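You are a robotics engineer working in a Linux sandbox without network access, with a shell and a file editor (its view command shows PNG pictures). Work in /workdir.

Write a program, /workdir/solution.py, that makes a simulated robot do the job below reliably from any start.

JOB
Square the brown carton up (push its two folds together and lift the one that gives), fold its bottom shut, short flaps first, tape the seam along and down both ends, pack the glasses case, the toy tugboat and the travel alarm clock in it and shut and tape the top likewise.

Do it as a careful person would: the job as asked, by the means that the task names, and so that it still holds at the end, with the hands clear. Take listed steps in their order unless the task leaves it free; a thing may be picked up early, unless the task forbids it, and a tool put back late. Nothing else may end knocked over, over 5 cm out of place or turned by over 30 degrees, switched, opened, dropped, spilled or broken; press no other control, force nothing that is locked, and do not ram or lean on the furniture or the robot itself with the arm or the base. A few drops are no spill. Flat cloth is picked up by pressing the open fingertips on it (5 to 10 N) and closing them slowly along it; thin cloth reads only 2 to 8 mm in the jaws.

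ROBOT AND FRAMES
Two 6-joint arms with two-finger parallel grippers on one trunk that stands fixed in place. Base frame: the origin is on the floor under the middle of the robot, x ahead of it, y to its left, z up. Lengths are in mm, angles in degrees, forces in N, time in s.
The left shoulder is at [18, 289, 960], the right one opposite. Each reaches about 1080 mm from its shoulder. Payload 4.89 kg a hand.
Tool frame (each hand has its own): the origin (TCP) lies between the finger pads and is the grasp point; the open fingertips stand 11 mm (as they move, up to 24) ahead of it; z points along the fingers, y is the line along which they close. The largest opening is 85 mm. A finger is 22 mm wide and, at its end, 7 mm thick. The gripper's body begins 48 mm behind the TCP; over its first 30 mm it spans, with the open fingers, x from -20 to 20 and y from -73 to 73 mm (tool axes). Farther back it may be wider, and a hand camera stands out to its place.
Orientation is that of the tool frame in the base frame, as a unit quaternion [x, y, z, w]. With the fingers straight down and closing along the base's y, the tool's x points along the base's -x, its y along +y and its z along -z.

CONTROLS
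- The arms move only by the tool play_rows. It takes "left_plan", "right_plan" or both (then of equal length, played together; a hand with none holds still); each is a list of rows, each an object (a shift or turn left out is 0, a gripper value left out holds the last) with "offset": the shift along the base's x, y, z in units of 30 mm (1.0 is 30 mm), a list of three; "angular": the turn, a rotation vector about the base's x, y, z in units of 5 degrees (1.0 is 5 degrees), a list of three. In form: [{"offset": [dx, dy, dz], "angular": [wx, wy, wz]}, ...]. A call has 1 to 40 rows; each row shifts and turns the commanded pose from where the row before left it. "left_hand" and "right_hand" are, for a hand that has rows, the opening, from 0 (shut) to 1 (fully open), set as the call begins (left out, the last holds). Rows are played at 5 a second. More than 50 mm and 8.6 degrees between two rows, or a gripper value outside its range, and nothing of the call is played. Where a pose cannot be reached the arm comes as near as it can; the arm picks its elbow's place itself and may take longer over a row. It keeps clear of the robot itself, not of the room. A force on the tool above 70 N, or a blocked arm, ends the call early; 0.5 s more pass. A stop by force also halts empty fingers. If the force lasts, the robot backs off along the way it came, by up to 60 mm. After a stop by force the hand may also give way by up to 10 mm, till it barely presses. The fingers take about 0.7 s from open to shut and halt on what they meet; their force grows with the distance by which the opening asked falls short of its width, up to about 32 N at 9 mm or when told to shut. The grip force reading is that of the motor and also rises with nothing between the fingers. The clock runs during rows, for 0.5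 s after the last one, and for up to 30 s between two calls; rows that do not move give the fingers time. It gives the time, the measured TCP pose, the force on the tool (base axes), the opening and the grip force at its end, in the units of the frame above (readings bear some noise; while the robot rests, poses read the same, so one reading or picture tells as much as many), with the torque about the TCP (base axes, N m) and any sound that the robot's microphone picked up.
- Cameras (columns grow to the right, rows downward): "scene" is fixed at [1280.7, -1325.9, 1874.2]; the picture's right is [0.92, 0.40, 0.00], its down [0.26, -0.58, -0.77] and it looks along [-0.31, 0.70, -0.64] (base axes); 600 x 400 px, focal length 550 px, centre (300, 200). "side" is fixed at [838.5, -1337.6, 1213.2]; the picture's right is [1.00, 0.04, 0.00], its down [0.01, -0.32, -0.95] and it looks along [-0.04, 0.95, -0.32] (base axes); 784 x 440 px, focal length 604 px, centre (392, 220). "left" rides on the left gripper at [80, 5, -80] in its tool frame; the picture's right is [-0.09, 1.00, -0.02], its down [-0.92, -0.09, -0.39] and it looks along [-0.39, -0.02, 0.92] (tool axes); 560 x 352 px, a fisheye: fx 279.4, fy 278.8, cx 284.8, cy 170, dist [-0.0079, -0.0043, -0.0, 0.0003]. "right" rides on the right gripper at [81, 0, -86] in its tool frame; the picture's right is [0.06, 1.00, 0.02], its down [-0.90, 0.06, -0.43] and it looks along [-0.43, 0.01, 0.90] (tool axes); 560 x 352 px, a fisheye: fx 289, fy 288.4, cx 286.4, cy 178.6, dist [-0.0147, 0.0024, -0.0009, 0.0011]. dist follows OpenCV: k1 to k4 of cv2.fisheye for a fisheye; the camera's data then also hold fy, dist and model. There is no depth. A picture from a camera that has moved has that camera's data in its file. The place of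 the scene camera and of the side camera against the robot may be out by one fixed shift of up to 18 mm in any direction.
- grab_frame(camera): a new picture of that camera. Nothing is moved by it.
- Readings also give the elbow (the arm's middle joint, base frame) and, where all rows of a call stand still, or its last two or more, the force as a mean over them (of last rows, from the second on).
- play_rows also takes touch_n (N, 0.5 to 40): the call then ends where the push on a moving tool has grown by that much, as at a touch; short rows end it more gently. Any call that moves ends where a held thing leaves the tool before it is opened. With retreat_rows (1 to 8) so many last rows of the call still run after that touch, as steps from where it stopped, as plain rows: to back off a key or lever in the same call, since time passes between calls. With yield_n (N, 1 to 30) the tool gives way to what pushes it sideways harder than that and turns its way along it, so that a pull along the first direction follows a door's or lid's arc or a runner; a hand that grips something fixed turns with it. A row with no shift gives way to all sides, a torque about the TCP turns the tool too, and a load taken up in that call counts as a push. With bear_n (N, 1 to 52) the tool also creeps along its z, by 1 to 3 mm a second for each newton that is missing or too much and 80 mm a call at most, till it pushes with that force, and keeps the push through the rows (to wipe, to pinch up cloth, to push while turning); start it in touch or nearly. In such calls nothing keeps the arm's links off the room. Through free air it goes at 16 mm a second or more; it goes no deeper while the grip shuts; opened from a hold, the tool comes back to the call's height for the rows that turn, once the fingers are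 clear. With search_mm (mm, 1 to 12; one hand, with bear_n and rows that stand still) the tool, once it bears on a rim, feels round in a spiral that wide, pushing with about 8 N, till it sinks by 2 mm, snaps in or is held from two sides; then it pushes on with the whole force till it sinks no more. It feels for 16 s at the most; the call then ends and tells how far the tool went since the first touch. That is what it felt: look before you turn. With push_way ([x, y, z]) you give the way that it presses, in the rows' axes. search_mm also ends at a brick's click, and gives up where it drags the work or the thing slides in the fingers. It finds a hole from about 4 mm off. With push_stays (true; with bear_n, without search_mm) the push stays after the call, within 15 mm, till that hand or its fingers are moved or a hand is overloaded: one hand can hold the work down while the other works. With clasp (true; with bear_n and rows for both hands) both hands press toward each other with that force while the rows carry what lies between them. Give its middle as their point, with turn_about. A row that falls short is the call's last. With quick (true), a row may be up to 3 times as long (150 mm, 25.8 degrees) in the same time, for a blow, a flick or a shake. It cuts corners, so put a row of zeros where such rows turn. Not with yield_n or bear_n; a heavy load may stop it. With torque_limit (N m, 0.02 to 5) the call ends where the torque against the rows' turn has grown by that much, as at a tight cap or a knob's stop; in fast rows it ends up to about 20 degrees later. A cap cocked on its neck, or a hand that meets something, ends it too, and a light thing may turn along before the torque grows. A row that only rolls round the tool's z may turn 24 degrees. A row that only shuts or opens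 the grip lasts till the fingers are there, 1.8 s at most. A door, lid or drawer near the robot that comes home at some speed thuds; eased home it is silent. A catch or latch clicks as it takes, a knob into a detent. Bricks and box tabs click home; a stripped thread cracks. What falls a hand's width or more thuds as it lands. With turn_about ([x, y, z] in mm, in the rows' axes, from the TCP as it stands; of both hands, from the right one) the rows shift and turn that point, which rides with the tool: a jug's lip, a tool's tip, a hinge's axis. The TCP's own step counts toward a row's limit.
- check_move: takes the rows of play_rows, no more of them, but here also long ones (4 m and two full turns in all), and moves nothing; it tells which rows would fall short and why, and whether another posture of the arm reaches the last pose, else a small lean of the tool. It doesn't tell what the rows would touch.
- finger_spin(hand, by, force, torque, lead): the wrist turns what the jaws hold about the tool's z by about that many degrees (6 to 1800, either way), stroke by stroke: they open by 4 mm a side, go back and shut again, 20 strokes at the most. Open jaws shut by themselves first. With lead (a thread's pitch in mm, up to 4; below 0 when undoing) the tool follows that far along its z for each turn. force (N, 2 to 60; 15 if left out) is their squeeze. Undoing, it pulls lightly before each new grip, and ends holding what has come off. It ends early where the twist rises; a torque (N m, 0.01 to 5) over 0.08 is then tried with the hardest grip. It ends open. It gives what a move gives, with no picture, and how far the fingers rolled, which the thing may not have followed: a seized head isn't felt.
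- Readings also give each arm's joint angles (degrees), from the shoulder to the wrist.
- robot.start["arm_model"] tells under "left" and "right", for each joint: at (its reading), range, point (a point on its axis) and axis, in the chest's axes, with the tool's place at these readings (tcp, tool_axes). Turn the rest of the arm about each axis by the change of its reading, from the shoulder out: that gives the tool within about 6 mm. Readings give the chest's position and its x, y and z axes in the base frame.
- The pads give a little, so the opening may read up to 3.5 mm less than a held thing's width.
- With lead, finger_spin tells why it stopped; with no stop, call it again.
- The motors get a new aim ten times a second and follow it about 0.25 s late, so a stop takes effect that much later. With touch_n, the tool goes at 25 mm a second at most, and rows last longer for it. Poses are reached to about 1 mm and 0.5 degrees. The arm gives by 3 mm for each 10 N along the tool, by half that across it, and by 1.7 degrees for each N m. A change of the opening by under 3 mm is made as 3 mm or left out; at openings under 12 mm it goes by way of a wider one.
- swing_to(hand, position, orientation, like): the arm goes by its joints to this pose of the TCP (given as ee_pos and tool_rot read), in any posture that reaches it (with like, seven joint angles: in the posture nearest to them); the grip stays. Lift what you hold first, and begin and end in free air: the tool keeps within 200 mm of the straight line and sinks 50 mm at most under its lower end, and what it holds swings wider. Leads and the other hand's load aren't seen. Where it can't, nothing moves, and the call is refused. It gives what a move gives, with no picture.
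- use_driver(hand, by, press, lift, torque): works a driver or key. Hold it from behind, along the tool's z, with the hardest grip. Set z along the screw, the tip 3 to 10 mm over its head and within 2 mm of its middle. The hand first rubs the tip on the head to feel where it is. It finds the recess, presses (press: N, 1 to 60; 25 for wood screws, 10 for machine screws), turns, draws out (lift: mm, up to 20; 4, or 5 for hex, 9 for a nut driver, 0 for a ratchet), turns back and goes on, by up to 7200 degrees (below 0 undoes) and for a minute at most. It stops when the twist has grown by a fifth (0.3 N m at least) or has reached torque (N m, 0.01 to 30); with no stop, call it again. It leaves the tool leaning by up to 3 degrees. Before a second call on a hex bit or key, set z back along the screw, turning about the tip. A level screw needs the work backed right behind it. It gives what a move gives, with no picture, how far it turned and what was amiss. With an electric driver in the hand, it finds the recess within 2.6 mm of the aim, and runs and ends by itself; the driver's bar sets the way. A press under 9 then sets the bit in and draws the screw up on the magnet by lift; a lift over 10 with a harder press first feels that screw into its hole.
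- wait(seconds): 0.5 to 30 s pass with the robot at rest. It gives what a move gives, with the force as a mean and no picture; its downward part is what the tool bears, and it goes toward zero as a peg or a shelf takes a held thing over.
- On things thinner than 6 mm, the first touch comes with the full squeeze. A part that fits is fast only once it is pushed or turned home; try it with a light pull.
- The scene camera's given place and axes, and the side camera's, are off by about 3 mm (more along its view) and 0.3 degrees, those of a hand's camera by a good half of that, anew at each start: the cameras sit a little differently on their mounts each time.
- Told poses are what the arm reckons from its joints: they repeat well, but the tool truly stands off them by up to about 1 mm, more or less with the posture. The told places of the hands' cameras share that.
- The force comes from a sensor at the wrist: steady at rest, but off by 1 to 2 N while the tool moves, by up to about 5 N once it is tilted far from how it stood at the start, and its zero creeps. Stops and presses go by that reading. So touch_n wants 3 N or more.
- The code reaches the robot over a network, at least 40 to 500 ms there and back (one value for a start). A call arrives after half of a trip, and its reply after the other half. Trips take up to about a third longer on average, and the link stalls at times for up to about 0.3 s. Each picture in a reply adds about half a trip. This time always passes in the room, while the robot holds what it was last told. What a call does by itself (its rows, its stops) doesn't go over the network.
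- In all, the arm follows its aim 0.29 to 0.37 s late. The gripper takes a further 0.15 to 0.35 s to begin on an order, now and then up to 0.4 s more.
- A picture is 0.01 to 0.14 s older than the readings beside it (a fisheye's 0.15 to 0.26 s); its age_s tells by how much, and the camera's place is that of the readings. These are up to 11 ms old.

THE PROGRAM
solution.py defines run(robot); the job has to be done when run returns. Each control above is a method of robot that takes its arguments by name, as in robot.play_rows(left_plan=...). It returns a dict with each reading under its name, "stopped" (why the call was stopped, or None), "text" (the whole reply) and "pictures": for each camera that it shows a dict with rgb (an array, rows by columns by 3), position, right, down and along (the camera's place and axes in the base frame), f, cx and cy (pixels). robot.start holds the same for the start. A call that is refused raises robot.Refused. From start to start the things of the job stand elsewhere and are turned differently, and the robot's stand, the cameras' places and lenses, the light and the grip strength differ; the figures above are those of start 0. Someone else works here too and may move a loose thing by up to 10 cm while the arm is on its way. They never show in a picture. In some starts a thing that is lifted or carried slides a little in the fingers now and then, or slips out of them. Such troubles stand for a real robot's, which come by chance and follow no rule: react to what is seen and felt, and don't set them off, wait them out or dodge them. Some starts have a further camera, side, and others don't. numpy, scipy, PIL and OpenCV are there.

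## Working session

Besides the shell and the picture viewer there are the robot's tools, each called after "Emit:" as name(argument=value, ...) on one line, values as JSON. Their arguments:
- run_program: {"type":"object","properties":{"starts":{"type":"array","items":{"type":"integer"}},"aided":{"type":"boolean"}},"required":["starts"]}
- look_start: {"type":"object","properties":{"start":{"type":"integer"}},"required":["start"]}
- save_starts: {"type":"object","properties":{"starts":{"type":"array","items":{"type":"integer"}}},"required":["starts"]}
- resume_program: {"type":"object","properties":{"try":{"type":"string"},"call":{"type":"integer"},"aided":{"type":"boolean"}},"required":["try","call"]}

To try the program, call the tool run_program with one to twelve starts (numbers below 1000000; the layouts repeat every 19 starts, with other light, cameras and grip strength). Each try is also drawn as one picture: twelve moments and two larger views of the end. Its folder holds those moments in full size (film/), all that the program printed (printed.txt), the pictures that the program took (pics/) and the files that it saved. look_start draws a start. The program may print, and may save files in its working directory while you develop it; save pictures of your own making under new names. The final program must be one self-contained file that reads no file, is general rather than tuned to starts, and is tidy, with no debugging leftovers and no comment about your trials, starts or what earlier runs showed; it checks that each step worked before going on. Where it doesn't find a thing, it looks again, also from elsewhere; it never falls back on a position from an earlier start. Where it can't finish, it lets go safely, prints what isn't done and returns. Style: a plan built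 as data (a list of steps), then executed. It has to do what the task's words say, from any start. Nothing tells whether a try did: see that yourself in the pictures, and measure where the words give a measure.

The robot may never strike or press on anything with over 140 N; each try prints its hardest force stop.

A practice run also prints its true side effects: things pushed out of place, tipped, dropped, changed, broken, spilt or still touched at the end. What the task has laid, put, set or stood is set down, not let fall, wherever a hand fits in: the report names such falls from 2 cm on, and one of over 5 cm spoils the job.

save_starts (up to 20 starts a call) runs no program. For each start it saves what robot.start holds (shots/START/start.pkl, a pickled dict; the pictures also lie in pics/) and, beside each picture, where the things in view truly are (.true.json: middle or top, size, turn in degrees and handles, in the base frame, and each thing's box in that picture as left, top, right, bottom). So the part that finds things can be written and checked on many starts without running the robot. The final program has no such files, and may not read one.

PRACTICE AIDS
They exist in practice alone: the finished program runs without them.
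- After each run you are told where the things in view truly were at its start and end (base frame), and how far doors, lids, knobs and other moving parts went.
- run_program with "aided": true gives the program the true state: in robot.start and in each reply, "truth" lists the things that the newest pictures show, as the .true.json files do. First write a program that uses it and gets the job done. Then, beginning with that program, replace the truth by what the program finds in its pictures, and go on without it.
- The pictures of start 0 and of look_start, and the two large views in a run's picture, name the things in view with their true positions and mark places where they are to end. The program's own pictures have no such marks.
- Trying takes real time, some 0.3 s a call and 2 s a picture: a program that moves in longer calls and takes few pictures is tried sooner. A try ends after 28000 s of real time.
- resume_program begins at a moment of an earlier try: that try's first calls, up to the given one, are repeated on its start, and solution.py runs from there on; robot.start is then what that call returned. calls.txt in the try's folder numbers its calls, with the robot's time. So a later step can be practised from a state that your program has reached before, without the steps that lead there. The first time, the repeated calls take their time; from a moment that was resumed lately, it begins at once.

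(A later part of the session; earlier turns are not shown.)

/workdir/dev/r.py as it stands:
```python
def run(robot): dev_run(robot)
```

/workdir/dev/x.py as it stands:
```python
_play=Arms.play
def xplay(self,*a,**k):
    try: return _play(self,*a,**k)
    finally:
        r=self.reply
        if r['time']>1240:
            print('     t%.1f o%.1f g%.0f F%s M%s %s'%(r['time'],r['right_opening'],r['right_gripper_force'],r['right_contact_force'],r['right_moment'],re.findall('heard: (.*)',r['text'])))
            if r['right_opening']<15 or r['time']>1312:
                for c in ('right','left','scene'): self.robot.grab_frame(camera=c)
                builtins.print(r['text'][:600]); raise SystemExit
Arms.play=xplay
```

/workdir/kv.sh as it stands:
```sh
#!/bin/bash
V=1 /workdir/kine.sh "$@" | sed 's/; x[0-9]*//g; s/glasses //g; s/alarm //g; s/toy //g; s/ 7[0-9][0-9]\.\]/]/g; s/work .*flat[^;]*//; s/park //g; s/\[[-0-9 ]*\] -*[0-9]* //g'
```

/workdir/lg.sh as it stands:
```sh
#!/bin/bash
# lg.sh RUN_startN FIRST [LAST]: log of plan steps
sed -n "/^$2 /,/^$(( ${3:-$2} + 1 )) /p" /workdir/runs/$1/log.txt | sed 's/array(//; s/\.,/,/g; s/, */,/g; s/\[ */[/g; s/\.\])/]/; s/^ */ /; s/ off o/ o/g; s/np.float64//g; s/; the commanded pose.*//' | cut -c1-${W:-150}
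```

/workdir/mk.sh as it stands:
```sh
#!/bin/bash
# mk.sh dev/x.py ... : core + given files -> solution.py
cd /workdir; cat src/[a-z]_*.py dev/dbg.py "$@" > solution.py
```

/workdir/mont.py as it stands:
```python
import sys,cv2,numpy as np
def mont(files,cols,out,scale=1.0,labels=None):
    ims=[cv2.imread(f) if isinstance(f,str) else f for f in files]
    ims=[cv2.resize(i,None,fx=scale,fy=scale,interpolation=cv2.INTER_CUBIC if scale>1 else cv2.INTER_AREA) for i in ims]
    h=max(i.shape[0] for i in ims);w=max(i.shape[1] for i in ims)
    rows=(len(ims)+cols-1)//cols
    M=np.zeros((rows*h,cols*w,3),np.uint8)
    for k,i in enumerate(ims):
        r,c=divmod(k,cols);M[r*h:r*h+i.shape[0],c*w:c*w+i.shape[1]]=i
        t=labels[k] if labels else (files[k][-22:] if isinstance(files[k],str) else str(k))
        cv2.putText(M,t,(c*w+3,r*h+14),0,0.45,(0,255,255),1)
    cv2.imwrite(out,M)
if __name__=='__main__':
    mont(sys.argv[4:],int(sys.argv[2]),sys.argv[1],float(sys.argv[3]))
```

```bash
cd /workdir && cat src/c_motion.py dev/dbg.py; cat kine.sh; cat dev/kine.py 2>/dev/null | head -80
```

```text
# ---------------------------------------------------------------- moving the arms

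class Arms:
    """Drives both arms, and keeps them clear of each other, the table and the boxes in `things`."""

    def __init__(self, robot):
        self.robot = robot
        self.reply = robot.wait(seconds=0.5)
        self.aim = {hand: self.pose(hand) for hand in HANDS}
        self.load = {hand: NOTHING for hand in HANDS}
        self.table = 0.0
        self.things = {}
        self.sounds = []

    def pose(self, hand):
        return frame(self.reply[hand + '_ee_pos'], Rotation.from_quat(self.reply[hand + '_tool_rot']).as_matrix())

    def joints(self, hand):
        return np.delete(np.array(self.reply[hand + '_joint angles'], float), 2)

    def opening(self, hand):
        return self.reply[hand + '_opening']

    def force(self, hand):
        return np.array(self.reply.get(hand + '_mean force') or self.reply[hand + '_contact_force'], float)

    def forces(self):
        return {hand: self.force(hand) for hand in HANDS}

    def balls(self, hand, q=None, opening=None):
        riding = np.vstack([hand_balls(self.opening(hand) if opening is None else opening), self.load[hand]])
        return arm_balls(hand, self.joints(hand) if q is None else q, riding)

    def boxes(self, skip):
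        return [box for name, box in self.things.items() if name not in skip]

    def room_gap(self, balls, skip=()):
        moving = part(balls, MOVING)
        gaps = [box_gap(moving, box) for box in self.boxes(skip)]
        return np.min(gaps + [(moving[0][..., 2] - moving[1]).min(-1) - self.table], 0)

    def gap(self, hand, q, skip=(), opening=None):
        balls = self.balls(hand, q, opening)
        return np.min([own_gap(balls), mutual_gap(balls, self.balls(OTHER[hand])), self.room_gap(balls, skip)], 0)

    def wait(self, seconds):
        self.reply = self.robot.wait(seconds=seconds)

    def play(self, ways, step=40, rest=2, grips=None, **options):
        """Moves hands together through their lists of poses. Returns whether a touch ended the move."""
        ways = {hand: way if isinstance(way, list) else [way] for hand, way in ways.items()}
        rows = {hand: [self.aim[hand]] for hand in ways}
        for goals in zip(*ways.values()):
            spans = [distance(rows[hand][-1], goal) for hand, goal in zip(ways, goals)]
            count = max(max(1, math.ceil(length / step), math.ceil(angle / min(8, step / 2))) for length, angle in spans)
            for hand, goal in zip(ways, goals):
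                rows[hand] += between(rows[hand][-1], goal, count)
        rows = {hand: poses[1:] + poses[-1:] * rest for hand, poses in rows.items()}
        while all(rows.values()):
            plans = {hand + '_plan': as_rows(self.aim[hand], poses[:40]) for hand, poses in rows.items()}
            openings = {hand + '_hand': width / STROKE for hand, width in (grips or {}).items()}
            self.reply = self.robot.play_rows(**plans, **openings, **options)
            self.sounds += re.findall('heard: (.*)', self.reply['text'])
            stop, short = self.reply['stopped'] or '', re.search('.*out of reach.*', self.reply['text'])
            for hand, poses in rows.items():
                self.aim[hand] = self.pose(hand) if stop or short else poses[:40][-1]
            if short:
                raise Trouble(short.group())
            if 'held thing left' in stop and not any(len(self.load[hand]) for hand in ways):
                done = int(re.search(r'row (\d+)', stop).group(1)) - 1
                rows = {hand: between(self.aim[hand], poses[done], 3) + poses[done + 1:] for hand, poses in rows.items()}
            elif 'as much as was asked' in stop:
                return True
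            elif stop:
                raise Trouble(stop)
            else:
                rows = {hand: poses[40:] for hand, poses in rows.items()}
        return False

    def shift(self, ways, **options):
        return self.play({hand: moved(self.aim[hand], by) for hand, by in ways.items()}, **options)

    def press(self, ways, force, stiffness, zero):
        """Edges hands along their ways until they push with about that force more than `zero`."""
        gone, step, slack = 0, 0, 0.4 + 0.08 * force
        for _ in range(24):
            missing = force - np.mean([(zero[hand] - self.force(hand)) @ way for hand, way in ways.items()])
            if -slack < missing < 0.4 + 0.08 * force:
                return
            if missing * step < 0:
                stiffness, slack = 1.4 * stiffness, 2 * slack
            step = np.clip(missing / stiffness, -7, 7)
            gone += step
            if abs(gone) > 32:
                break
            self.shift({hand: step * way for hand, way in ways.items()}, step=3.5, rest=3)
        raise Trouble('the %s hand does not feel what it should press on' % ' and the '.join(ways))

    def grip(self, hand, width):
        self.play({hand: self.aim[hand]}, rest=6, grips={hand: width})

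    def travel(self, hand, goal, opening=None, skip=(), margin=25):
        """Takes one hand through free air to a pose; the other arm stays where it is."""
        start, end = self.joints(hand), joints_for(hand, goal)
        if joint_room(end) < 0:
            raise Trouble('the %s hand cannot reach %s' % (hand, goal[:3, 3].round()))
        widest = max(self.opening(hand), opening or 0)
        ends = self.gap(hand, np.array([start, end]), skip, widest)
        if ends[1] < 0:
            raise Trouble('there is no room for the %s arm at %s' % (hand, goal[:3, 3].round()))

        def is_free(q):
            away = np.abs(q[:, None] - [start, end]).max(-1)
            return np.all(self.gap(hand, q, skip, widest) > np.minimum((ends - 2 + 0.6 * away).min(-1), margin))

        chain = find_route(start, end, is_free)
        if chain is None:
            raise Trouble('the %s arm finds no way to %s' % (hand, goal[:3, 3].round()))
        postures = [q for a, b in zip(chain, chain[1:]) for q in np.linspace(a, b, int(np.abs(b - a).max() / 4) + 2)[1:]]
        way = list(skeleton(hand, np.array(postures))[-1][:-1]) + [goal]
        self.play({hand: way}, step=45, grips=None if opening is None else {hand: opening})


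def as_rows(start, poses):
    return [{'offset': ((b - a)[:3, 3] / 30).tolist(),
             'angular': (Rotation.from_matrix(b[:3, :3] @ a[:3, :3].T).as_rotvec(degrees=True) / 5).tolist()}
            for a, b in zip([start] + poses, poses)]


import pickle, base64, builtins
LOG=open('log.txt','w')
def print(*a): builtins.print(*a,file=LOG,flush=True)
def truth(a,cam='scene'):
    t=a.robot.grab_frame(camera=cam).get('truth')
    if isinstance(t,dict): t=t.get('things',t)
    return {x['name']:x for x in t or []}
def ang(a,keys='',cam='scene'):
    T=truth(a,cam); d={''.join(w[0] for w in n.split()[2:]):t['now'] for n,t in T.items() if 'now' in t}
    s=' '.join('%s=%s'%kv for kv in d.items())
    t=T.get('brown carton inside')
    return s+(' box %s %s'%(t['top'],t['yaw']) if t else '')
def where(a):
    T=truth(a); return '; '.join('%s %s %s'%(n.split()[-1],t.get('middle',t.get('centre')),t.get('yaw')) for n,t in T.items() if 'carton' not in n)
VERBOSE=[False]
def trace(a,place,kind,ways):
    if VERBOSE[0] and kind in('roll','glide','feel','land','dwell','take'):
        print('   ',kind,' | '.join('%s F%s off%s o%.0f'%(h[0],(place[:3,:3].T@(a.force(h)-a.zero[h])).round(1).tolist(),(place[:3,:3].T@a.offset[h]).round(1).tolist() if kind in('feel','roll') else '',a.opening(h))+(' g%.0f'%a.reply[h+'_gripper_force'] if kind=='take' else '') for h in ways or HANDS).replace(', ',','),a.sounds[-1:] or '','t%.0f'%a.reply['time'])
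KEEP='aim load table things top half places shapes forms mounts work_spot flat_spot reserved lane quarter side'.split()
KNOWN=SHAPES+[a for p in PLAN for a in p if isinstance(a,Shape)]
def enc(s): return next((i for i,k in enumerate(KNOWN) if k is s),tuple(s))
def dec(s): return KNOWN[s] if isinstance(s,int) else Shape(*s)
def dump(w,i):
    d={k:getattr(w,k) for k in KEEP if hasattr(w,k)}; d['shapes']={k:enc(v) for k,v in w.shapes.items()}; d['forms']={k:[enc(s) for s in v] for k,v in w.forms.items()}
    pickle.dump(d,open('state%02d.pkl'%i,'wb'))
def restore(w,text):
    d=pickle.loads(base64.b64decode(text)); d['shapes']={k:dec(v) for k,v in d['shapes'].items()}; d['forms']={k:[dec(s) for s in v] for k,v in d['forms'].items()}; w.__dict__.update(d)
TN={LEAFLET:'leaflet',GUN:'red tape gun',CASE:'glasses case',BOAT:'toy tugboat',CLOCK:'travel alarm clock'}
TRUTH={}
class Spy:
    def __init__(s,r): s.r=r
    def __getattr__(s,k): return getattr(s.r,k)
    def grab_frame(s,camera):
        g=s.r.grab_frame(camera=camera); t=g.get('truth')
        if isinstance(t,dict): t=t.get('things',t)
        TRUTH.clear(); TRUTH.update({x['name']:x for x in t or []}); return g
def seen(w,name,fits,sights):
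    f,shape=max(fits,key=lambda p:(p[0].quality>0.55,p[0].cover)); e=''
    if f.pose is not None:
        t=TRUTH.get(TN.get(name,'brown carton inside'))
        if t and shape is not FLAT:
            d=apply(inv(f.pose),t.get('centre',t.get('top'))); e='err %.0f %.0f %.0f'%(d[0],d[1],wrap(t['yaw']-yaw_of(f.pose),90))+(' tilt %d'%t['tilt'] if t.get('tilt') else '')
        e='(%.0f,%.0f) %.0f '%(*f.pose[:2,3],yaw_of(f.pose))+e
    print('  locate' if len(sights)==1 else '  find',name.split()[-1],e,' '.join('%.2f/%.0f'%(p[0].quality,p[0].cover) for p in fits))
def troubled(w,e):
    print('TROUBLE',e,'t%.0f'%w.reply['time']); builtins.print('T',STEP[0],e[:110]); print('  TRUTH',ang(w),where(w))
STEP=[0]
def dev_run(robot,first=0,last=99,state=None,verbose=True):
    VERBOSE[0]=verbose; w=Packer(Spy(robot))
    if state: restore(w,state)
    for i,(text,step,*a) in enumerate(PLAN):
        if first<=i<=last:
            dump(w,i); print(i,text,'t%.1f'%w.reply['time']); STEP[0]=i
            if w.attempt(step,a): builtins.print('GAVE UP'); return
            if verbose and i>4: print('  TRUTH',ang(w))
    dump(w,last+1); print(last+1,'end','t%.1f'%w.reply['time'])
#!/bin/bash
cd /workdir; A=(${@:-$(seq 0 18)}); echo ${A[@]} | tr ' ' '\n' | OMP_NUM_THREADS=1 OPENBLAS_NUM_THREADS=1 xargs -P2 -n1 python3 dev/kine.py 2>&1 | grep -v "^ \|^Traceback" | sort -n | uniq
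"""Kinematic run of the whole plan on a true layout (no pictures, no forces)."""
exec(open('/workdir/dev/off.py').read())
sys.path.insert(0,'/workdir/dev'); from fake import Fake
def trace(*a): pass
class K(Packer):
    def survey(s):
        bench(s.n,s)
        for h in HANDS:
            p=s.robot.start['pictures'][h]; s.mounts[h]=inv(s.pose(h))@frame(p['position'],Rotation.from_matrix(np.column_stack([p[a] for a in('right','down','along')])).as_matrix())
        s.play({h:lookout(h) for h in HANDS})
    def shot(s,h): s.eye=(s.pose(h)@s.mounts[h])[:3,3]
    def sight(s,*a): return None
    def recognise(s,name,sights,least):
        if name==CARTON:
            s.note(name,s.places[name],s.forms[name][0]); F=s.forms[name]
            if len(F)>1 and F[0] is not F[1]:
                v=Sight.__new__(Sight); v.plane,v.half,v.cell=s.top,HALF_TABLE,1.5; v.eye=apply(inv(s.top),s.eye); v.seen=np.zeros((int(s.half[1]/.75),int(s.half[0]/.75)))
                a,b=(v.covered([apply(s.places[name],x) for x in f.bodies]) for f in F); print('x%d'%((a^b).sum()/100))
        return True
    def feel(s,ways,force,stiffness,step=10): s.glide(ways)
    def land(s,ways): s.glide(ways)
    def roll(s,ways,**k): s.glide(ways)
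    def is_taped(s,top):
        for end in (s.places[CARTON],s.places[CARTON]@turn(Z,180)): s.look(box_around(end, ((40, HALF_LENGTH), (-60, 60), (top - 70, top))), 25,dict.fromkeys(HANDS,end[:3,0]),(45,55))
        return True
    def dwell(s,*a,**k): pass
    def gauge(s,*a,**k): pass
    def hear(s,*a,**k): pass
    def verify(s,*a,**k): pass
    def take(s,_,hand,width,load): s.grip(hand,width); s.load[hand]=load
def px(p): return np.int32(np.stack([(750-p[...,1])*0.22,(1500-p[...,0])*0.22],-1))
def draw(w,first):
    im=np.full((300,390,3),255,'u1'); h=w.half
    def hull(pts): return cv2.convexHull(px(pts))
    cv2.fillConvexPoly(im,hull(apply(w.top,block((-h[0],h[0]),(-h[1],h[1]),[0]))),(215,215,215))
    for b in w.allres: cv2.fillConvexPoly(im,hull(corners(b)),(170,230,170))
    C={LEAFLET:(100,100,100),CARTON:(60,120,180),CASE:(200,60,0),BOAT:(0,0,200),CLOCK:(0,190,190),GUN:(0,100,255)}
    for n,c in C.items():
        for B in FIRST[n].bodies:
            cv2.polylines(im,[hull(apply(first[n],B))],True,c)
            cv2.fillConvexPoly(im,hull(apply(w.mid[n],B)),c)
    if w.work_spot is not None: cv2.polylines(im,[hull(apply(w.work_spot,standing(50,0).bodies[0]))],True,(0,0,0))
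    cv2.putText(im,str(w.n),(3,16),0,0.6,(0,0,0),2); cv2.imwrite('/tmp/k%02d.png'%w.n,im)
import io,contextlib,os
for n in map(int,sys.argv[1:]):
    f=Fake(globals(),pickle.load(open('/workdir/shots/%d/start.pkl'%n,'rb'))); w=K(f); w.n=n; t=time.time(); out=io.StringIO(); res='ok'; w.allres=[]
    with contextlib.redirect_stdout(out):
        for i,(text,step,*a) in enumerate(PLAN):
            try: step=getattr(K,step.__name__); step(w,*a)
            except Trouble as e: res='FAIL %s: %s'%(text,e); break
            finally:
                if i==0: first=dict(w.places)
                if i==1: w.allres=sum(w.reserved.values(),[])
                if i<=4: w.mid=dict(w.places)
    draw(w,first)
    L=[l.strip() for l in out.getvalue().split('\n') if l and 'locate' not in l and 'arms gap' not in l]
    print(n,res,'sim %.0f cpu %.0f'%(f.t,time.time()-t),'; '.join(L).replace('.  ',' ').replace('. ',' ') if os.environ.get('V') else '',flush=True)
```

```bash
cd /workdir && timeout 560 ./kv.sh
```

```text
0 ok sim 962 cpu 28 ; case left 0.45; clock right 0.78
1 ok sim 1039 cpu 28 ; case left 0.4; tugboat left 0.84; clock right 0.85
2 ok sim 982 cpu 36 ; case left 0.42; tugboat left 0.76; clock left 0.47
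3 ok sim 1131 cpu 25 ; case right 0.41; tugboat left 0.68; clock left 0.76; tape gun right 0.65
4 ok sim 942 cpu 27 ; case left 1.44; tape gun left 0.49
5 ok sim 1038 cpu 35 ; case left 0.31; tugboat left 0.76; clock left 0.87; tape gun right 0.32
6 ok sim 1078 cpu 32 ; case left 0.4; tugboat right 0.58; clock left 0.75; tape gun right 0.37
7 FAIL bring the tape gun within reach: the tape gun cannot be taken sim 430 cpu 22 ; case left 0.5; tugboat left 0.6; clock left 0.78; case right 0.99; case right 2.4; case right 1.28
8 ok sim 1034 cpu 20 ; case right 1.36; tugboat left 0.69; clock right 0.49
9 ok sim 1014 cpu 35 ; case left 0.3; tugboat left 1.02; clock left 0.66; tape gun right 0.37
10 ok sim 986 cpu 27 ; case left 0.31; tugboat left 0.72; clock left 0.88
11 ok sim 1145 cpu 27 ; case left 0.73; tugboat right 1.32; clock left 1.09; tape gun right 0.85
12 ok sim 965 cpu 28 ; case left 0.65; clock left 0.8
13 ok sim 957 cpu 37 ; case left 0.89; tugboat right 0.72; clock right 0.83
14 ok sim 976 cpu 24 ; case left 0.39; tugboat left 0.86; clock left 0.93
15 FAIL put aside what is in the way: the tugboat cannot be taken sim 205 cpu 10 ; case right 0.76; tugboat left 1.65; tugboat left 1.19; tugboat left 1.19; tugboat left 1.19; tugboat left 1.19; tugboat left 1.19; tugboat left 1.19
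16 ok sim 1038 cpu 24 ; case left 0.62; tugboat left 0.47; clock right 0.89
17 ok sim 950 cpu 24 ; tugboat left 0.65; clock left 0.82
18 ok sim 1082 cpu 25 ; case left 1.15; tugboat right 0.95; clock left 1.34; tape gun right 1.01
```

```bash
cd /workdir && ./mk.sh dev/r.py && mkdir -p bak/051 && cp src/* bak/051/ && python3 -c "import ast;ast.parse(open('solution.py').read())"
```

```text
(no output)
```

Emit:
run_program(starts=[3,11,12,14,16,18], aided=true)

```text
start 3: the program ran to its end; ended at 1646 s after 538 calls; force stops 0; side effects: none; picture: runs/051_start3/film.png
truly, at the start (base frame, mm): brown carton middle [846.0, -347.0, 715.0], turned -61.0 degrees; glasses case middle [855.0, -114.0, 729.0], turned 55.0 degrees; brown carton inside top [809.0, -367.0, 791.0], turned -61.0 degrees; toy tugboat middle [682.0, -221.0, 735.0], turned 66.0 degrees; travel alarm clock middle [609.0, -111.0, 740.0], turned -102.0 degrees; brown carton left bottom flap middle [757.0, -355.0, 721.0], turned to 0.0 degrees (shut 90.0, open 0.0); brown carton front bottom flap middle [770.0, -388.0, 715.0], turned to 0.0 degrees (shut 90.0, open 0.0); brown carton left wall middle [829.0, -316.0, 721.0], turned to 2.0 degrees (shut 90.0, open 0.0); brown carton back bottom flap middle [842.0, -520.0, 724.0], turned to 0.0 degrees (shut 90.0, open 0.0)
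truly, at the end (base frame, mm): brown carton middle [628.0, -49.0, 763.0], turned -36.0 degrees; glasses case middle [540.0, -131.0, 736.0], turned -38.0 degrees; brown carton inside top [584.0, -112.0, 721.0], turned -36.0 degrees; toy tugboat middle [596.0, -77.0, 741.0], turned 146.0 degrees; travel alarm clock middle [651.0, -160.0, 747.0], turned -125.0 degrees
truly, parts that move: brown carton left bottom flap turns from 90 (shut) to 0 (open) degrees: 0 at the start, 0 to 123.8 on the way, 89.7 at the end; brown carton front bottom flap turns from 90 (shut) to 0 (open) degrees: 0 at the start, 0 to 90.3 on the way, 90 at the end; brown carton left wall turns from 90 (shut) to 0 (open) degrees: 2 at the start, 2 to 135 on the way, 89.6 at the end; brown carton back bottom flap turns from 90 (shut) to 0 (open) degrees: 0 at the start, 0 to 90.3 on the way, 90 at the end; brown carton left top flap turns from 90 (shut) to 0 (open) degrees: 0 at the start, 0 to 122.5 on the way, 89.9 at the end; brown carton front top flap turns from 90 (shut) to 0 (open) degrees: 0 at the start, 0 to 90.3 on the way, 90.3 at the end; brown carton back top flap turns from 90 (shut) to 0 (open) degrees: 0 at the start, -0.2 to 90.3 on the way, 90.2 at the end; brown carton back wall turns from 90 (shut) to 0 (open) degrees: 178 at the start, 45 to 178 on the way, 90.4 at the end

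start 11: the program ran to its end; ended at 694 s after 243 calls; force stops 0; side effects: none; picture: runs/051_start11/film.png
truly, at the start (base frame, mm): brown carton middle [698.0, 188.0, 721.0], turned -12.0 degrees; glasses case middle [437.0, -26.0, 735.0], turned -9.0 degrees; brown carton inside top [689.0, 147.0, 798.0], turned -12.0 degrees; toy tugboat middle [475.0, 148.0, 741.0], turned 106.0 degrees; travel alarm clock middle [593.0, -22.0, 746.0], turned 133.0 degrees; brown carton left top flap middle [681.0, 276.0, 728.0], turned to 0.0 degrees (shut 90.0, open 0.0); brown carton left wall middle [664.0, 195.0, 728.0], turned to 2.0 degrees (shut 90.0, open 0.0); brown carton front top flap middle [716.0, 272.0, 721.0], turned to 0.0 degrees (shut 90.0, open 0.0); brown carton left bottom flap middle [647.0, 114.0, 728.0], turned to 0.0 degrees (shut 90.0, open 0.0); brown carton front bottom flap middle [680.0, 103.0, 721.0], turned to 0.0 degrees (shut 90.0, open 0.0); leaflet middle [785.0, 484.0, 852.0], turned -3.0 degrees; brown carton back top flap middle [863.0, 241.0, 730.0], turned to 0.0 degrees (shut 90.0, open 0.0); brown carton back wall middle [845.0, 157.0, 730.0], turned to 178.0 degrees (shut 90.0, open 0.0); brown carton back bottom flap middle [827.0, 72.0, 730.0], turned to 0.0 degrees (shut 90.0, open 0.0); brown carton right top flap middle [896.0, 230.0, 724.0], turned to -0.0 degrees (shut 90.0, open 0.0)
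truly, at the end (base frame, mm): brown carton middle [527.0, 68.0, 721.0], turned 45.0 degrees; glasses case middle [425.0, 388.0, 735.0], turned -30.0 degrees; brown carton inside top [557.0, 38.0, 798.0], turned 45.0 degrees; toy tugboat middle [301.0, 478.0, 741.0], turned 105.0 degrees; travel alarm clock middle [451.0, 511.0, 746.0], turned -150.0 degrees
truly, parts that move: brown carton left top flap turns from 90 (shut) to 0 (open) degrees: 0 at the start, 0 to 0 on the way, 0 at the end; brown carton left wall turns from 90 (shut) to 0 (open) degrees: 2 at the start, 2 to 2 on the way, 2 at the end; brown carton front top flap turns from 90 (shut) to 0 (open) degrees: 0 at the start, 0 to 0 on the way, 0 at the end; brown carton left bottom flap turns from 90 (shut) to 0 (open) degrees: 0 at the start, 0 to 0 on the way, 0 at the end; brown carton front bottom flap turns from 90 (shut) to 0 (open) degrees: 0 at the start, 0 to 0 on the way, 0 at the end; brown carton back top flap turns from 90 (shut) to 0 (open) degrees: 0 at the start, 0 to 0 on the way, 0 at the end; brown carton back wall turns from 90 (shut) to 0 (open) degrees: 178 at the start, 178 to 178 on the way, 178 at the end; brown carton back bottom flap turns from 90 (shut) to 0 (open) degrees: 0 at the start, 0 to 0 on the way, 0 at the end
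T 2 stopped in row 5 (right hand): the held thing left the tool
T 3 the carton does not slide
T 3 the carton does not slide
T 3 the carton does not slide
GAVE UP

start 12: the program ran to its end; ended at 1539 s after 542 calls; force stops 0; side effects: none; picture: runs/051_start12/film.png
truly, at the start (base frame, mm): brown carton middle [790.0, -383.0, 720.0], turned -73.0 degrees; glasses case middle [725.0, -138.0, 734.0], turned 63.0 degrees; brown carton inside top [750.0, -396.0, 796.0], turned -73.0 degrees; toy tugboat middle [748.0, 46.0, 740.0], turned -45.0 degrees; travel alarm clock middle [617.0, -247.0, 745.0], turned 178.0 degrees; brown carton left bottom flap middle [701.0, -375.0, 726.0], turned to 0.0 degrees (shut 90.0, open 0.0); brown carton front bottom flap middle [708.0, -409.0, 720.0], turned to 0.0 degrees (shut 90.0, open 0.0); brown carton left wall middle [780.0, -350.0, 726.0], turned to 2.0 degrees (shut 90.0, open 0.0); brown carton back bottom flap middle [753.0, -552.0, 729.0], turned to 0.0 degrees (shut 90.0, open 0.0)
truly, at the end (base frame, mm): brown carton middle [597.0, -23.0, 768.0], turned -35.0 degrees; glasses case middle [507.0, -100.0, 741.0], turned 142.0 degrees; brown carton inside top [554.0, -86.0, 726.0], turned -35.0 degrees; toy tugboat middle [561.0, -48.0, 746.0], turned 146.0 degrees; travel alarm clock middle [624.0, -135.0, 752.0], turned 55.0 degrees
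truly, parts that move: brown carton left bottom flap turns from 90 (shut) to 0 (open) degrees: 0 at the start, 0 to 123.3 on the way, 89.7 at the end; brown carton front bottom flap turns from 90 (shut) to 0 (open) degrees: 0 at the start, 0 to 90.3 on the way, 90 at the end; brown carton left wall turns from 90 (shut) to 0 (open) degrees: 2 at the start, 2 to 135 on the way, 89.9 at the end; brown carton back bottom flap turns from 90 (shut) to 0 (open) degrees: 0 at the start, 0 to 90.3 on the way, 90 at the end; brown carton left top flap turns from 90 (shut) to 0 (open) degrees: 0 at the start, 0 to 122.6 on the way, 89.9 at the end; brown carton front top flap turns from 90 (shut) to 0 (open) degrees: 0 at the start, 0 to 90.3 on the way, 90.3 at the end; brown carton back top flap turns from 90 (shut) to 0 (open) degrees: 0 at the start, 0 to 90.3 on the way, 90.2 at the end; brown carton back wall turns from 90 (shut) to 0 (open) degrees: 178 at the start, 45 to 178 on the way, 90.1 at the end
T 10 stopped in row 28 (right hand): the held thing left the tool
T 19 stopped in row 21 (right hand): the held thing left the tool
T 19 stopped in row 12 (right hand): the held thing left the tool

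start 14: the program ran to its end; ended at 1451 s after 511 calls; force stops 0; side effects: none; picture: runs/051_start14/film.png
truly, at the start (base frame, mm): brown carton middle [808.0, -401.0, 720.0], turned -27.0 degrees; glasses case middle [745.0, -108.0, 734.0], turned 168.0 degrees; brown carton inside top [789.0, -439.0, 797.0], turned -27.0 degrees; toy tugboat middle [597.0, -177.0, 740.0], turned 80.0 degrees; travel alarm clock middle [499.0, -120.0, 745.0], turned 47.0 degrees; brown carton left bottom flap middle [739.0, -459.0, 727.0], turned to 0.0 degrees (shut 90.0, open 0.0); brown carton front bottom flap middle [769.0, -479.0, 720.0], turned to 0.0 degrees (shut 90.0, open 0.0); brown carton left wall middle [776.0, -386.0, 727.0], turned to 2.0 degrees (shut 90.0, open 0.0)
truly, at the end (base frame, mm): brown carton middle [662.0, -97.0, 768.0], turned -44.0 degrees; glasses case middle [561.0, -164.0, 742.0], turned 133.0 degrees; brown carton inside top [609.0, -153.0, 726.0], turned -44.0 degrees; toy tugboat middle [623.0, -120.0, 746.0], turned 137.0 degrees; travel alarm clock middle [666.0, -212.0, 753.0], turned 45.0 degrees
truly, parts that move: brown carton left bottom flap turns from 90 (shut) to 0 (open) degrees: 0 at the start, 0 to 123.5 on the way, 89.7 at the end; brown carton front bottom flap turns from 90 (shut) to 0 (open) degrees: 0 at the start, 0 to 90.3 on the way, 90 at the end; brown carton left wall turns from 90 (shut) to 0 (open) degrees: 2 at the start, 2 to 135 on the way, 89.8 at the end; brown carton left top flap turns from 90 (shut) to 0 (open) degrees: 0 at the start, 0 to 123.1 on the way, 90 at the end; brown carton front top flap turns from 90 (shut) to 0 (open) degrees: 0 at the start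, 0 to 90.3 on the way, 90.3 at the end; brown carton back top flap turns from 90 (shut) to 0 (open) degrees: 0 at the start, 0 to 90.3 on the way, 90.2 at the end; brown carton back wall turns from 90 (shut) to 0 (open) degrees: 178 at the start, 45 to 178 on the way, 90.2 at the end; brown carton right wall turns from 90 (shut) to 0 (open) degrees: 2 at the start, 2 to 135 on the way, 89.8 at the end

start 16: the program ran to its end; ended at 159 s after 58 calls; force stops 0; side effects: none; picture: runs/051_start16/film.png
truly, at the start (base frame, mm): brown carton middle [850.0, -231.0, 720.0], turned -50.0 degrees; glasses case middle [557.0, -55.0, 734.0], turned -6.0 degrees; brown carton inside top [818.0, -258.0, 797.0], turned -50.0 degrees; toy tugboat middle [716.0, 57.0, 740.0], turned 29.0 degrees; travel alarm clock middle [824.0, -58.0, 745.0], turned -33.0 degrees; brown carton front bottom flap middle [783.0, -286.0, 720.0], turned to 0.0 degrees (shut 90.0, open 0.0); brown carton left bottom flap middle [764.0, -257.0, 727.0], turned to 0.0 degrees (shut 90.0, open 0.0); brown carton back bottom flap middle [879.0, -402.0, 729.0], turned to 0.0 degrees (shut 90.0, open 0.0); brown carton right bottom flap middle [904.0, -426.0, 723.0], turned to -0.0 degrees (shut 90.0, open 0.0); brown carton left wall middle [828.0, -204.0, 727.0], turned to 2.0 degrees (shut 90.0, open 0.0); brown carton back wall middle [946.0, -347.0, 729.0], turned to 178.0 degrees (shut 90.0, open 0.0); brown carton right wall middle [968.0, -374.0, 723.0], turned to 2.0 degrees (shut 90.0, open 0.0); brown carton left top flap middle [891.0, -152.0, 727.0], turned to 0.0 degrees (shut 90.0, open 0.0); brown carton front top flap middle [916.0, -176.0, 720.0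], turned to 0.0 degrees (shut 90.0, open 0.0); brown carton back top flap middle [1012.0, -291.0, 729.0], turned to 0.0 degrees (shut 90.0, open 0.0); brown carton right top flap middle [1031.0, -321.0, 723.0], turned to -0.0 degrees (shut 90.0, open 0.0)
truly, at the end (base frame, mm): glasses case middle [557.0, -55.0, 734.0], turned -6.0 degrees; brown carton inside top [818.0, -258.0, 797.0], turned -50.0 degrees; toy tugboat middle [716.0, 57.0, 740.0], turned 29.0 degrees; travel alarm clock middle [824.0, -58.0, 745.0], turned -33.0 degrees
truly, parts that move: brown carton front bottom flap turns from 90 (shut) to 0 (open) degrees: 0 at the start, 0 to 0 on the way, 0 at the end; brown carton left bottom flap turns from 90 (shut) to 0 (open) degrees: 0 at the start, 0 to 0 on the way, 0 at the end; brown carton back bottom flap turns from 90 (shut) to 0 (open) degrees: 0 at the start, 0 to 0 on the way, 0 at the end; brown carton right bottom flap turns from 90 (shut) to 0 (open) degrees: -0 at the start, -0 to -0 on the way, -0 at the end; brown carton left wall turns from 90 (shut) to 0 (open) degrees: 2 at the start, 2 to 2 on the way, 2 at the end; brown carton back wall turns from 90 (shut) to 0 (open) degrees: 178 at the start, 178 to 178 on the way, 178 at the end; brown carton right wall turns from 90 (shut) to 0 (open) degrees: 2 at the start, 2 to 2 on the way, 2 at the end; brown carton left top flap turns from 90 (shut) to 0 (open) degrees: 0 at the start, 0 to 0 on the way, 0 at the end
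T 0 not found: carton
T 0 not found: carton
T 0 not found: carton
GAVE UP

start 18: the program ran to its end; ended at 1662 s after 564 calls; force stops 0; side effects: none; picture: runs/051_start18/film.png
truly, at the start (base frame, mm): brown carton middle [791.0, -154.0, 723.0], turned 52.0 degrees; glasses case middle [620.0, -51.0, 737.0], turned 33.0 degrees; brown carton inside top [824.0, -180.0, 799.0], turned 52.0 degrees; toy tugboat middle [654.0, 72.0, 743.0], turned -126.0 degrees; travel alarm clock middle [557.0, -4.0, 748.0], turned 92.0 degrees; brown carton left top flap middle [704.0, -131.0, 729.0], turned to 0.0 degrees (shut 90.0, open 0.0); brown carton left wall middle [769.0, -182.0, 729.0], turned to 2.0 degrees (shut 90.0, open 0.0); brown carton back top flap middle [816.0, 17.0, 732.0], turned to 0.0 degrees (shut 90.0, open 0.0); brown carton front top flap middle [723.0, -101.0, 723.0], turned to 0.0 degrees (shut 90.0, open 0.0); brown carton left bottom flap middle [834.0, -233.0, 729.0], turned to 0.0 degrees (shut 90.0, open 0.0)
truly, at the end (base frame, mm): brown carton middle [538.0, -48.0, 771.0], turned 141.0 degrees; glasses case middle [543.0, 1.0, 744.0], turned -41.0 degrees; toy tugboat middle [600.0, 49.0, 749.0], turned -36.0 degrees; travel alarm clock middle [651.0, -36.0, 755.0], turned 51.0 degrees
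truly, parts that move: brown carton left top flap turns from 90 (shut) to 0 (open) degrees: 0 at the start, -0.1 to 123.3 on the way, 89.9 at the end; brown carton left wall turns from 90 (shut) to 0 (open) degrees: 2 at the start, 2 to 135 on the way, 89.8 at the end; brown carton back top flap turns from 90 (shut) to 0 (open) degrees: 0 at the start, 0 to 90.3 on the way, 90.2 at the end; brown carton front top flap turns from 90 (shut) to 0 (open) degrees: 0 at the start, 0 to 90.3 on the way, 90.2 at the end; brown carton left bottom flap turns from 90 (shut) to 0 (open) degrees: 0 at the start, -0.1 to 123.7 on the way, 89.7 at the end; brown carton back wall turns from 90 (shut) to 0 (open) degrees: 178 at the start, 45 to 178 on the way, 90.2 at the end; brown carton front bottom flap turns from 90 (shut) to 0 (open) degrees: 0 at the start, 0 to 90.3 on the way, 90 at the end; brown carton back bottom flap turns from 90 (shut) to 0 (open) degrees: 0 at the start, 0 to 90.3 on the way, 90 at the end
T 4 the tape gun has moved
T 11 the carton has moved
T 12 the carton has moved
```

```bash
cd /workdir; ./lg.sh 051_start11 3 | head -50; ./lg.sh 051_start16 0 | head -30; ls runs/051_start16/pics | head
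```

```text
 3 slide the carton within reach of both hands t248.3
 locate carton (773,175) 168  0.97/34886
 verify carton -0.50
 feel l F[-0.5,-0.4,6.5] off[0.0,0.0,6.1] o86  t263
 glide l F[2.2,1.1,7.0] o85  t271
 glide l F[-0.2,-0.1,0.7] o85  t273
 locate carton (600,144) 32  0.98/35720
 verify carton -0.21
 feel l F[-1.5,0.8,7.2] off[0.0,0.0,6.2] o86  t302
 glide l F[3.4,1.8,7.9] o86  t306
 glide l F[-0.2,0.1,-0.4] o85  t308
 locate carton (584,127) 41  1.00/35713
 verify carton -0.31
 feel l F[-0.3,0.9,8.0] off[0.0,0.0,6.2] o86  t342
 glide l F[2.6,-0.5,7.1] o86  t345
 glide l F[0.1,-0.3,-0.2] o85  t348
 locate carton (583,127) 41  1.00/35687
 verify carton -0.24
 feel l F[-0.9,1.3,8.2] off[0.0,0.0,6.3] o86  t382
 glide l F[2.2,0.1,7.1] o86  t385
 glide l F[-0.4,0.2,-0.2] o85  t388
 TROUBLE the carton does not slide t388
 TRUTH bw=178.0 lw=2.0 btf=0.0 ftf=0.0 rw=2.0 bbf=0.0 fbf=0.0 ltf=0.0 lbf=0.0 rtf=-0.0 rbf=-0.0 box [554.0,42.0,798.0] 42.0 case [425.0,388.0,735.0] -
 locate carton (582,123) 42  1.00/35255
 locate carton (581,125) 42  1.00/35096
 verify carton -0.03
 feel l F[-1.7,1.1,7.8] off[0.0,0.0,6.2] o86  t413
 glide l F[1.6,0.1,6.8] o86  t416
 glide l F[-0.6,-0.1,-0.6] o85  t419
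 locate carton (583,125) 42  1.00/35648
 verify carton -0.22
 feel l F[-0.7,0.9,6.4] off[0.0,0.0,6.0] o86  t450
 glide l F[1.8,-0.6,5.7] o86  t453
 glide l F[-0.1,0.1,-0.9] o85  t455
 locate carton (582,126) 43  1.00/35628
 verify carton -0.28
 feel l F[-0.2,1.3,7.6] off[0.0,0.0,5.7] o86  t488
 glide l F[2.9,0.0,6.5] o86  t491
 glide l F[0.5,0.3,0.5] o85  t493
 locate carton (582,124) 44  0.98/35569
 verify carton -0.25
 feel l F[0.7,0.8,6.7] off[0.0,0.0,6.2] o86  t524
 glide l F[2.7,-0.7,6.6] o86  t528
 glide l F[0.7,0.3,-0.4] o85  t530
 TROUBLE the carton does not slide t530
 TRUTH bw=178.0 lw=2.0 btf=0.0 ftf=0.0 rw=2.0 bbf=0.0 fbf=0.0 ltf=0.0 rtf=-0.0 lbf=0.0 rbf=-0.0 box [556.0,39.0,798.0] 44.0 case [425.0,388.0,735.0] -
 locate carton (581,122) 44  1.00/35220
 locate carton (581,125) 44  0.98/35562
 verify carton -0.26
 feel l F[-0.8,1.8,7.7] off[0.0,0.0,5.5] o86  t568
 0 find the table and the things on it t1.3
 find leaflet (1151,-43) -44  0.54/48648
 find gun (1181,-488) 29  0.53/7843
 find carton (885,-285) -50  0.56/115151
 find case (554,-58) 173 err -3 -4 1 0.53/5884 0.46/4004
 find tugboat (1137,-541) -152 err 97 -725 1 0.56/493 0.56/576
 find clock (819,-62) -128 err -6 1 5 0.54/1441 0.61/1423
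 find leaflet (1138,-44) -46  0.44/42482
 find gun (1157,-476) 33  0.42/1830
 find carton (871,-277) -52  0.34/93917
 find case (550,-59) 158 err -5 -6 16 0.37/1413 0.35/-146
 find tugboat (1116,-533) -150 err 55 -710 -1 0.46/468 0.44/470
 find clock (816,-66) -119 err -11 3 -4 0.44/625 0.47/1019
 TROUBLE not found: carton t45
 TRUTH  box [818.0,-258.0,797.0] -50.0 case [557.0,-55.0,734.0] -6.0; tugboat [716.0,57.0,740.0] 29.0; clock [824.0,-58.0,745.0] -33.0
 find leaflet (1151,-44) -44  0.54/47680
 find gun (1181,-488) 29  0.53/7626
 find carton (886,-285) 129  0.56/115352
 find case (554,-58) 173 err -2 -3 1 0.53/5890 0.46/4021
 find tugboat (1143,-543) -155 err 130 -725 4 0.58/475 0.54/534
 find clock (820,-61) -129 err -5 1 6 0.55/1445 0.61/1389
 find leaflet (1141,-44) -45  0.39/41671
 find gun (1157,-477) 32  0.42/1512
 find carton (870,-277) -53  0.35/93967
 find case (550,-61) 159 err -4 -8 15 0.37/1429 0.35/-101
 find tugboat (1121,-534) -157 err 138 -703 6 0.46/440 0.37/400
 find clock (816,-66) 152 err -4 -11 -5 0.46/574 0.50/929
 TROUBLE not found: carton t99
 TRUTH  box [818.0,-258.0,797.0] -50.0 case [557.0,-55.0,734.0] -6.0; tugboat [716.0,57.0,740.0] 29.0; clock [824.0,-58.0,745.0] -33.0
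 find leaflet (1152,-44) -44  0.58/49808
000_left.json
000_left.png
000_right.json
000_right.png
000_scene.json
000_scene.png
000_side.json
000_side.png
005_left.json
005_left.png
```

```bash
cd /workdir && cat src/d_vision.py
```

```text
# ---------------------------------------------------------------- seeing

AHEAD = (700, 0)
HALF_TABLE = np.array([600, 350])
Fit = collections.namedtuple('Fit', 'pose quality cover')


def prism(outline, low, high):
    return np.array([(x, y, z) for x, y in outline for z in (low, high)], float)


def block(*spans):
    return np.array(list(itertools.product(*spans)), float)


def circle(x, y, radius):
    return [(x + radius * cos(a), y + radius * sin(a)) for a in range(0, 360, 20)]


def corners(box):
    return apply(box[0], block(*[(-h, h) for h in box[1]]))


class Sight:
    """A hand camera's picture, cast onto a rectangle of a plane and divided into cells."""

    def __init__(self, shot, plane, half, cell=2.0):
        picture, (centres, radii) = shot
        self.plane, self.half, self.cell = plane, np.array(half[:2], float), cell
        self.eye = apply(inv(plane), picture['position'])
        u, v = np.meshgrid(*[np.arange(-h, h, cell, dtype=np.float32) for h in self.half])
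        self.points = apply(plane, np.stack([u, v, 0 * u], -1))
        rays = self.points - picture['position']
        rays /= np.linalg.norm(rays, axis=-1, keepdims=True)
        x, y, z = (rays @ picture[axis] for axis in ('right', 'down', 'along'))
        angle = np.arctan2(np.hypot(x, y), z)
        scale = angle * np.polyval([*picture['dist'][::-1], 1], angle ** 2) / (np.hypot(x, y) + 1e-9)
        column = np.float32(picture['cx'] - 0.5 + picture['f'] * scale * x)
        row = np.float32(picture['cy'] - 0.5 + picture['fy'] * scale * y)
        height, width = picture['rgb'].shape[:2]
        self.seen = (angle < 0.93) & (column > 1) & (column < width - 2) & (row > 1) & (row < height - 2)
        self.colour = np.log(cv2.remap(np.float32(picture['rgb']), column, row, cv2.INTER_LINEAR) + 4)
        toward = centres - picture['position']
        tangent = (toward ** 2).sum(-1) - radii ** 2
        behind = (rays[::3, ::3] @ toward[tangent > 0].T > np.sqrt(tangent[tangent > 0])).any(-1)
        self.seen &= cv2.resize(np.uint8(behind), self.seen.shape[::-1]) == 0

    def cast(self, points):
        """Outline, in cells, of a convex body as it appears on the plane."""
        local = apply(inv(self.plane), points) - self.eye
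        flat = self.eye[:2] + local[:, :2] * (self.eye[2] / np.maximum(-local[:, 2:], 20))
        return cv2.convexHull(np.float32((flat + self.half) / self.cell))[:, 0]

    def covered(self, bodies):
        return filled(map(self.cast, bodies), self.seen.shape)

    def balance(self, where=True):
        """Takes the table's grey, as it appears in `where`, for neutral."""
        dull = self.seen & where & (np.ptp(self.colour, axis=-1) < 0.33)
        if dull.sum() > 200:
            grey = np.median(self.colour[dull], 0)
            near = dull & (np.ptp(self.colour - grey, axis=-1) < 0.12) & (np.abs(self.colour - grey)[..., 1] < 0.35)
            self.colour = self.colour - (np.median(self.colour[near], 0) if near.any() else grey)
        return self

    def shows(self, tint):
        """For each cell, from -1 (surely not of this tint) over 0 (unseen, or white) to 1 (surely so)."""
        r, g, b = np.moveaxis(self.colour, -1, 0)
        white = np.minimum(b - 0.35, 0.25 - np.abs(r - b))
        margin = {'blue': lambda: b - r - 0.22,
                  'red': lambda: np.minimum(r - 2 * g + b - 0.15, r - g - 0.33),
                  'yellow': lambda: np.minimum(g - b - 0.25, 2 * g - r - b - 0.2),
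                  'brown': lambda: np.minimum(r - b - 0.2, 0.5 - r + g),
                  'white': lambda: white,
                  'printed': lambda: np.minimum(np.maximum(r, g) - 0.35, np.maximum(white, -0.02)),
                  'grey': lambda: np.minimum(2 * (0.12 - np.ptp(self.colour, axis=-1)), 0.3 - g)}[tint]()
        return np.float32(np.clip(margin / 0.1, np.clip(white / 0.1, -1, 0), 1) * self.seen)


def filled(outlines, shape):
    mask = np.zeros(shape, np.uint8)
    for outline in outlines:
        cv2.fillConvexPoly(mask, np.int32(16 * outline), 1, shift=4)
    return mask > 0


def enclosed(values, outlines):
    """Sum of a map within the union of convex outlines."""
    points = np.vstack(outlines)
    low, high = np.clip([points.min(0) - 1, points.max(0) + 2], 0, values.shape[::-1]).astype(int)
    window = values[low[1]:high[1], low[0]:high[0]]
    return float(window[filled([outline - low for outline in outlines], window.shape)].sum()) if window.size else 0


def fit(sights, tint, bodies, guesses, posed):
    """Finds the pose, posed(x, y, angle), in which convex bodies cover their tint best."""
    def pose_of(p):
        return posed(p[0], p[1], math.degrees(p[2] / size))

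    def cost(p):
        there = [apply(pose_of(p), body) for body in bodies]
        return -sum(enclosed(values, [sight.cast(body) for body in there]) for sight, values in zip(sights, maps))

    def descend(p, reach, within):
        simplex = np.vstack([p, p + reach * np.eye(3)])
        return minimize(cost, p, method='Nelder-Mead', options={'initial_simplex': simplex, 'xatol': within, 'fatol': 1e9}).x

    size = np.abs(np.vstack(bodies)[:, :2]).max()
    maps = [cv2.GaussianBlur(sight.shows(tint), (0, 0), min(size / 30, 4)) for sight in sights]
    starts = sorted((np.array([x, y, math.radians(yaw) * size]) for x, y, yaw in guesses), key=cost)[:4]
    best = descend(min((descend(p, size / 5, 2) for p in starts), key=cost), 3, 0.1)
    return Fit(pose_of(best), likeness(sights, tint, bodies, pose_of(best)), -cost(best))


def likeness(sights, tint, bodies, pose):
    """From 0 to 1: how much of the bodies' outline is seen, with their tint within it and none without."""
    inside, outside, rim = [], [], 0
    for sight in sights:
        values = sight.shows(tint)
        mask, brush = np.uint8(sight.covered([apply(pose, body) for body in bodies])), np.ones((3, 3), np.uint8)
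        inner = cv2.erode(mask, brush, iterations=2) > cv2.erode(mask, brush, iterations=5)
        outer = cv2.dilate(mask, brush, iterations=5) > cv2.dilate(mask, brush, iterations=2)
        inside += list(values[inner & (values != 0)] > 0)
        outside += list(values[outer & sight.seen] <= 0)
        rim = max(rim, np.count_nonzero(values[inner]) / max(inner.sum(), 1))
    return np.mean(inside or 0) * np.mean(outside or 0) * math.sqrt(rim)


def doubt(sights, tint, bodies):
    """From -1 to 1: how much better bodies would cover their tint if they lay a finger's width aside, or nowhere."""
    def gain(others):
        changes = np.concatenate([(values * (sight.covered(others) * 1 - mask)).ravel()
                                  for sight, values, mask in zip(sights, maps, masks)])
        return changes.sum() / (np.abs(changes).sum() + 60)

    maps, masks = [sight.shows(tint) for sight in sights], [sight.covered(bodies) for sight in sights]
    return max([gain([])] + [gain([body + (x, y, 0) for body in bodies]) for x, y in circle(0, 0, 18)[::2]])


def search(sights, tint, bodies):
    """Tries the bodies on each patch of their tint that has about the right size; returns the best fit."""
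    middle = (bodies[-1].min(0) + bodies[-1].max(0)) / 2
    footprint = sum(cv2.contourArea(cv2.convexHull(np.float32(body[:, :2]))) for body in bodies)
    spots = []
    for sight in sights:
        solid = cv2.morphologyEx(np.uint8(sight.shows(tint) > 0), cv2.MORPH_OPEN, np.ones((3, 3), np.uint8))
        _, _, stats, centres = cv2.connectedComponentsWithStats(solid)
        for area, centre in zip(stats[1:, 4] * sight.cell ** 2, centres[1:] * sight.cell - sight.half):
            spot = centre + (sight.eye[:2] - centre) * middle[2] / sight.eye[2]
            if 0.08 < area / footprint < 6 and all(np.linalg.norm(spot - other) > 25 for other in spots):
                spots.append(spot)
    fits = [fit(sights, tint, bodies, [(*(spot - apply(turn(Z, yaw), middle)[:2]), yaw) for yaw in range(0, 360, 20)],
                lambda x, y, yaw: sights[0].plane @ placed(x, y, 0, yaw)) for spot in spots]
    return max(fits, key=lambda found: found.quality ** 3 * found.cover, default=Fit(None, 0, 0))


def table_level(shots):
    """Height of the level plane on which two pictures agree best."""
    def agreement(z):
        sights = [Sight(shot, frame((*AHEAD, z)), (300, 400), 5) for shot in shots]
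        one, two = (np.tanh(30 * (cv2.GaussianBlur(sight.colour, (0, 0), 1) - cv2.GaussianBlur(sight.colour, (0, 0), 2)).sum(-1))
                    for sight in sights)
        both = cv2.erode(np.uint8(sights[0].seen & sights[1].seen), np.ones((9, 9), np.uint8)) > 0
        return (one * two)[both].sum() / math.sqrt((one ** 2)[both].sum() * (two ** 2)[both].sum() + 1e-9)

    rough = max(range(620, 840, 15), key=agreement)
    return float(max(range(rough - 10, rough + 11, 2), key=agreement))


def table_pose(shots, level):
    """Pose of the table-sized rectangle that holds the most grey and has the sharpest edges."""
    def rectangle(yaw):
        grey, sharp = (cv2.warpAffine(m, cv2.getRotationMatrix2D((200, 200), yaw, 1), (400, 400)) for m in (votes, edges))
        columns, rows = (2 * HALF_TABLE // 5 + 1).tolist()
        score = cv2.boxFilter(grey, -1, (columns, rows), normalize=False, borderType=cv2.BORDER_CONSTANT)
        for (axis, reach, line), side in itertools.product(((1, columns // 2, (1, rows)), (0, rows // 2, (columns, 1))), (-1, 1)):
            rim = sharp * (np.roll(grey, 3 * side, axis) > 0)
            score += 3 * np.roll(cv2.boxFilter(rim, -1, line, normalize=False), -reach * side, axis)
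        _, most, _, (column, row) = cv2.minMaxLoc(score)
        return most, plane @ turn(Z, yaw) @ frame((5 * column - 1000, 5 * row - 1000, 0))

    plane = frame((*AHEAD, level))
    sights = [Sight(shot, plane, (1000, 1000), 5) for shot in shots]
    for sight in sights:
        sight.seen &= ~sight.covered([corners(BODY[0])])
        sight.balance(np.linalg.norm(sight.points[..., :2] - AHEAD, axis=-1) < 250)
    agreed, seen = sum(sight.shows('grey') > 0 for sight in sights), sum(sight.seen * 1 for sight in sights)
    votes = np.float32(np.where(agreed > 0.6 * seen, np.minimum(seen, 2) / 2, np.where(seen > 0, -0.4, -0.05)))
    edges = np.float32(sum(np.tanh(8 * np.sqrt(np.square(np.gradient(sight.colour, axis=(0, 1))).sum((0, 3)))) * sight.seen
                           for sight in sights))
    return max((rectangle(yaw) for yaw in np.arange(0, 180, 0.5)), key=lambda found: found[0])[1]
```

```bash
cd /workdir && ls runs/051_start16/pics | grep png | head -20; head -20 runs/051_start16/calls.txt | cut -c1-220; python3 mont.py /tmp/a.png 2 1 $(ls runs/051_start16/pics/*.png | grep -v 000_ | head -4)
```

```text
000_left.png
000_right.png
000_scene.png
000_side.png
005_left.png
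006_right.png
008_left.png
009_right.png
025_scene.png
026_scene.png
028_left.png
029_right.png
032_left.png
033_right.png
049_scene.png
050_scene.png
052_left.png
053_right.png
056_left.png
057_right.png
1 1.3 s wait
2 3.2 s play_rows
3 5.9 s play_rows
4 6.3 s grab_frame
5 7.0 s grab_frame
6 9.7 s play_rows
7 10.1 s grab_frame
8 10.8 s grab_frame
9 24.0 s play_rows
10 25.6 s play_rows
11 27.6 s play_rows
12 29.5 s play_rows
13 31.4 s play_rows
14 33.2 s play_rows
15 35.1 s play_rows
16 37.0 s play_rows
17 38.9 s play_rows
18 40.8 s play_rows
19 45.3 s play_rows
20 56.1 s grab_frame
```

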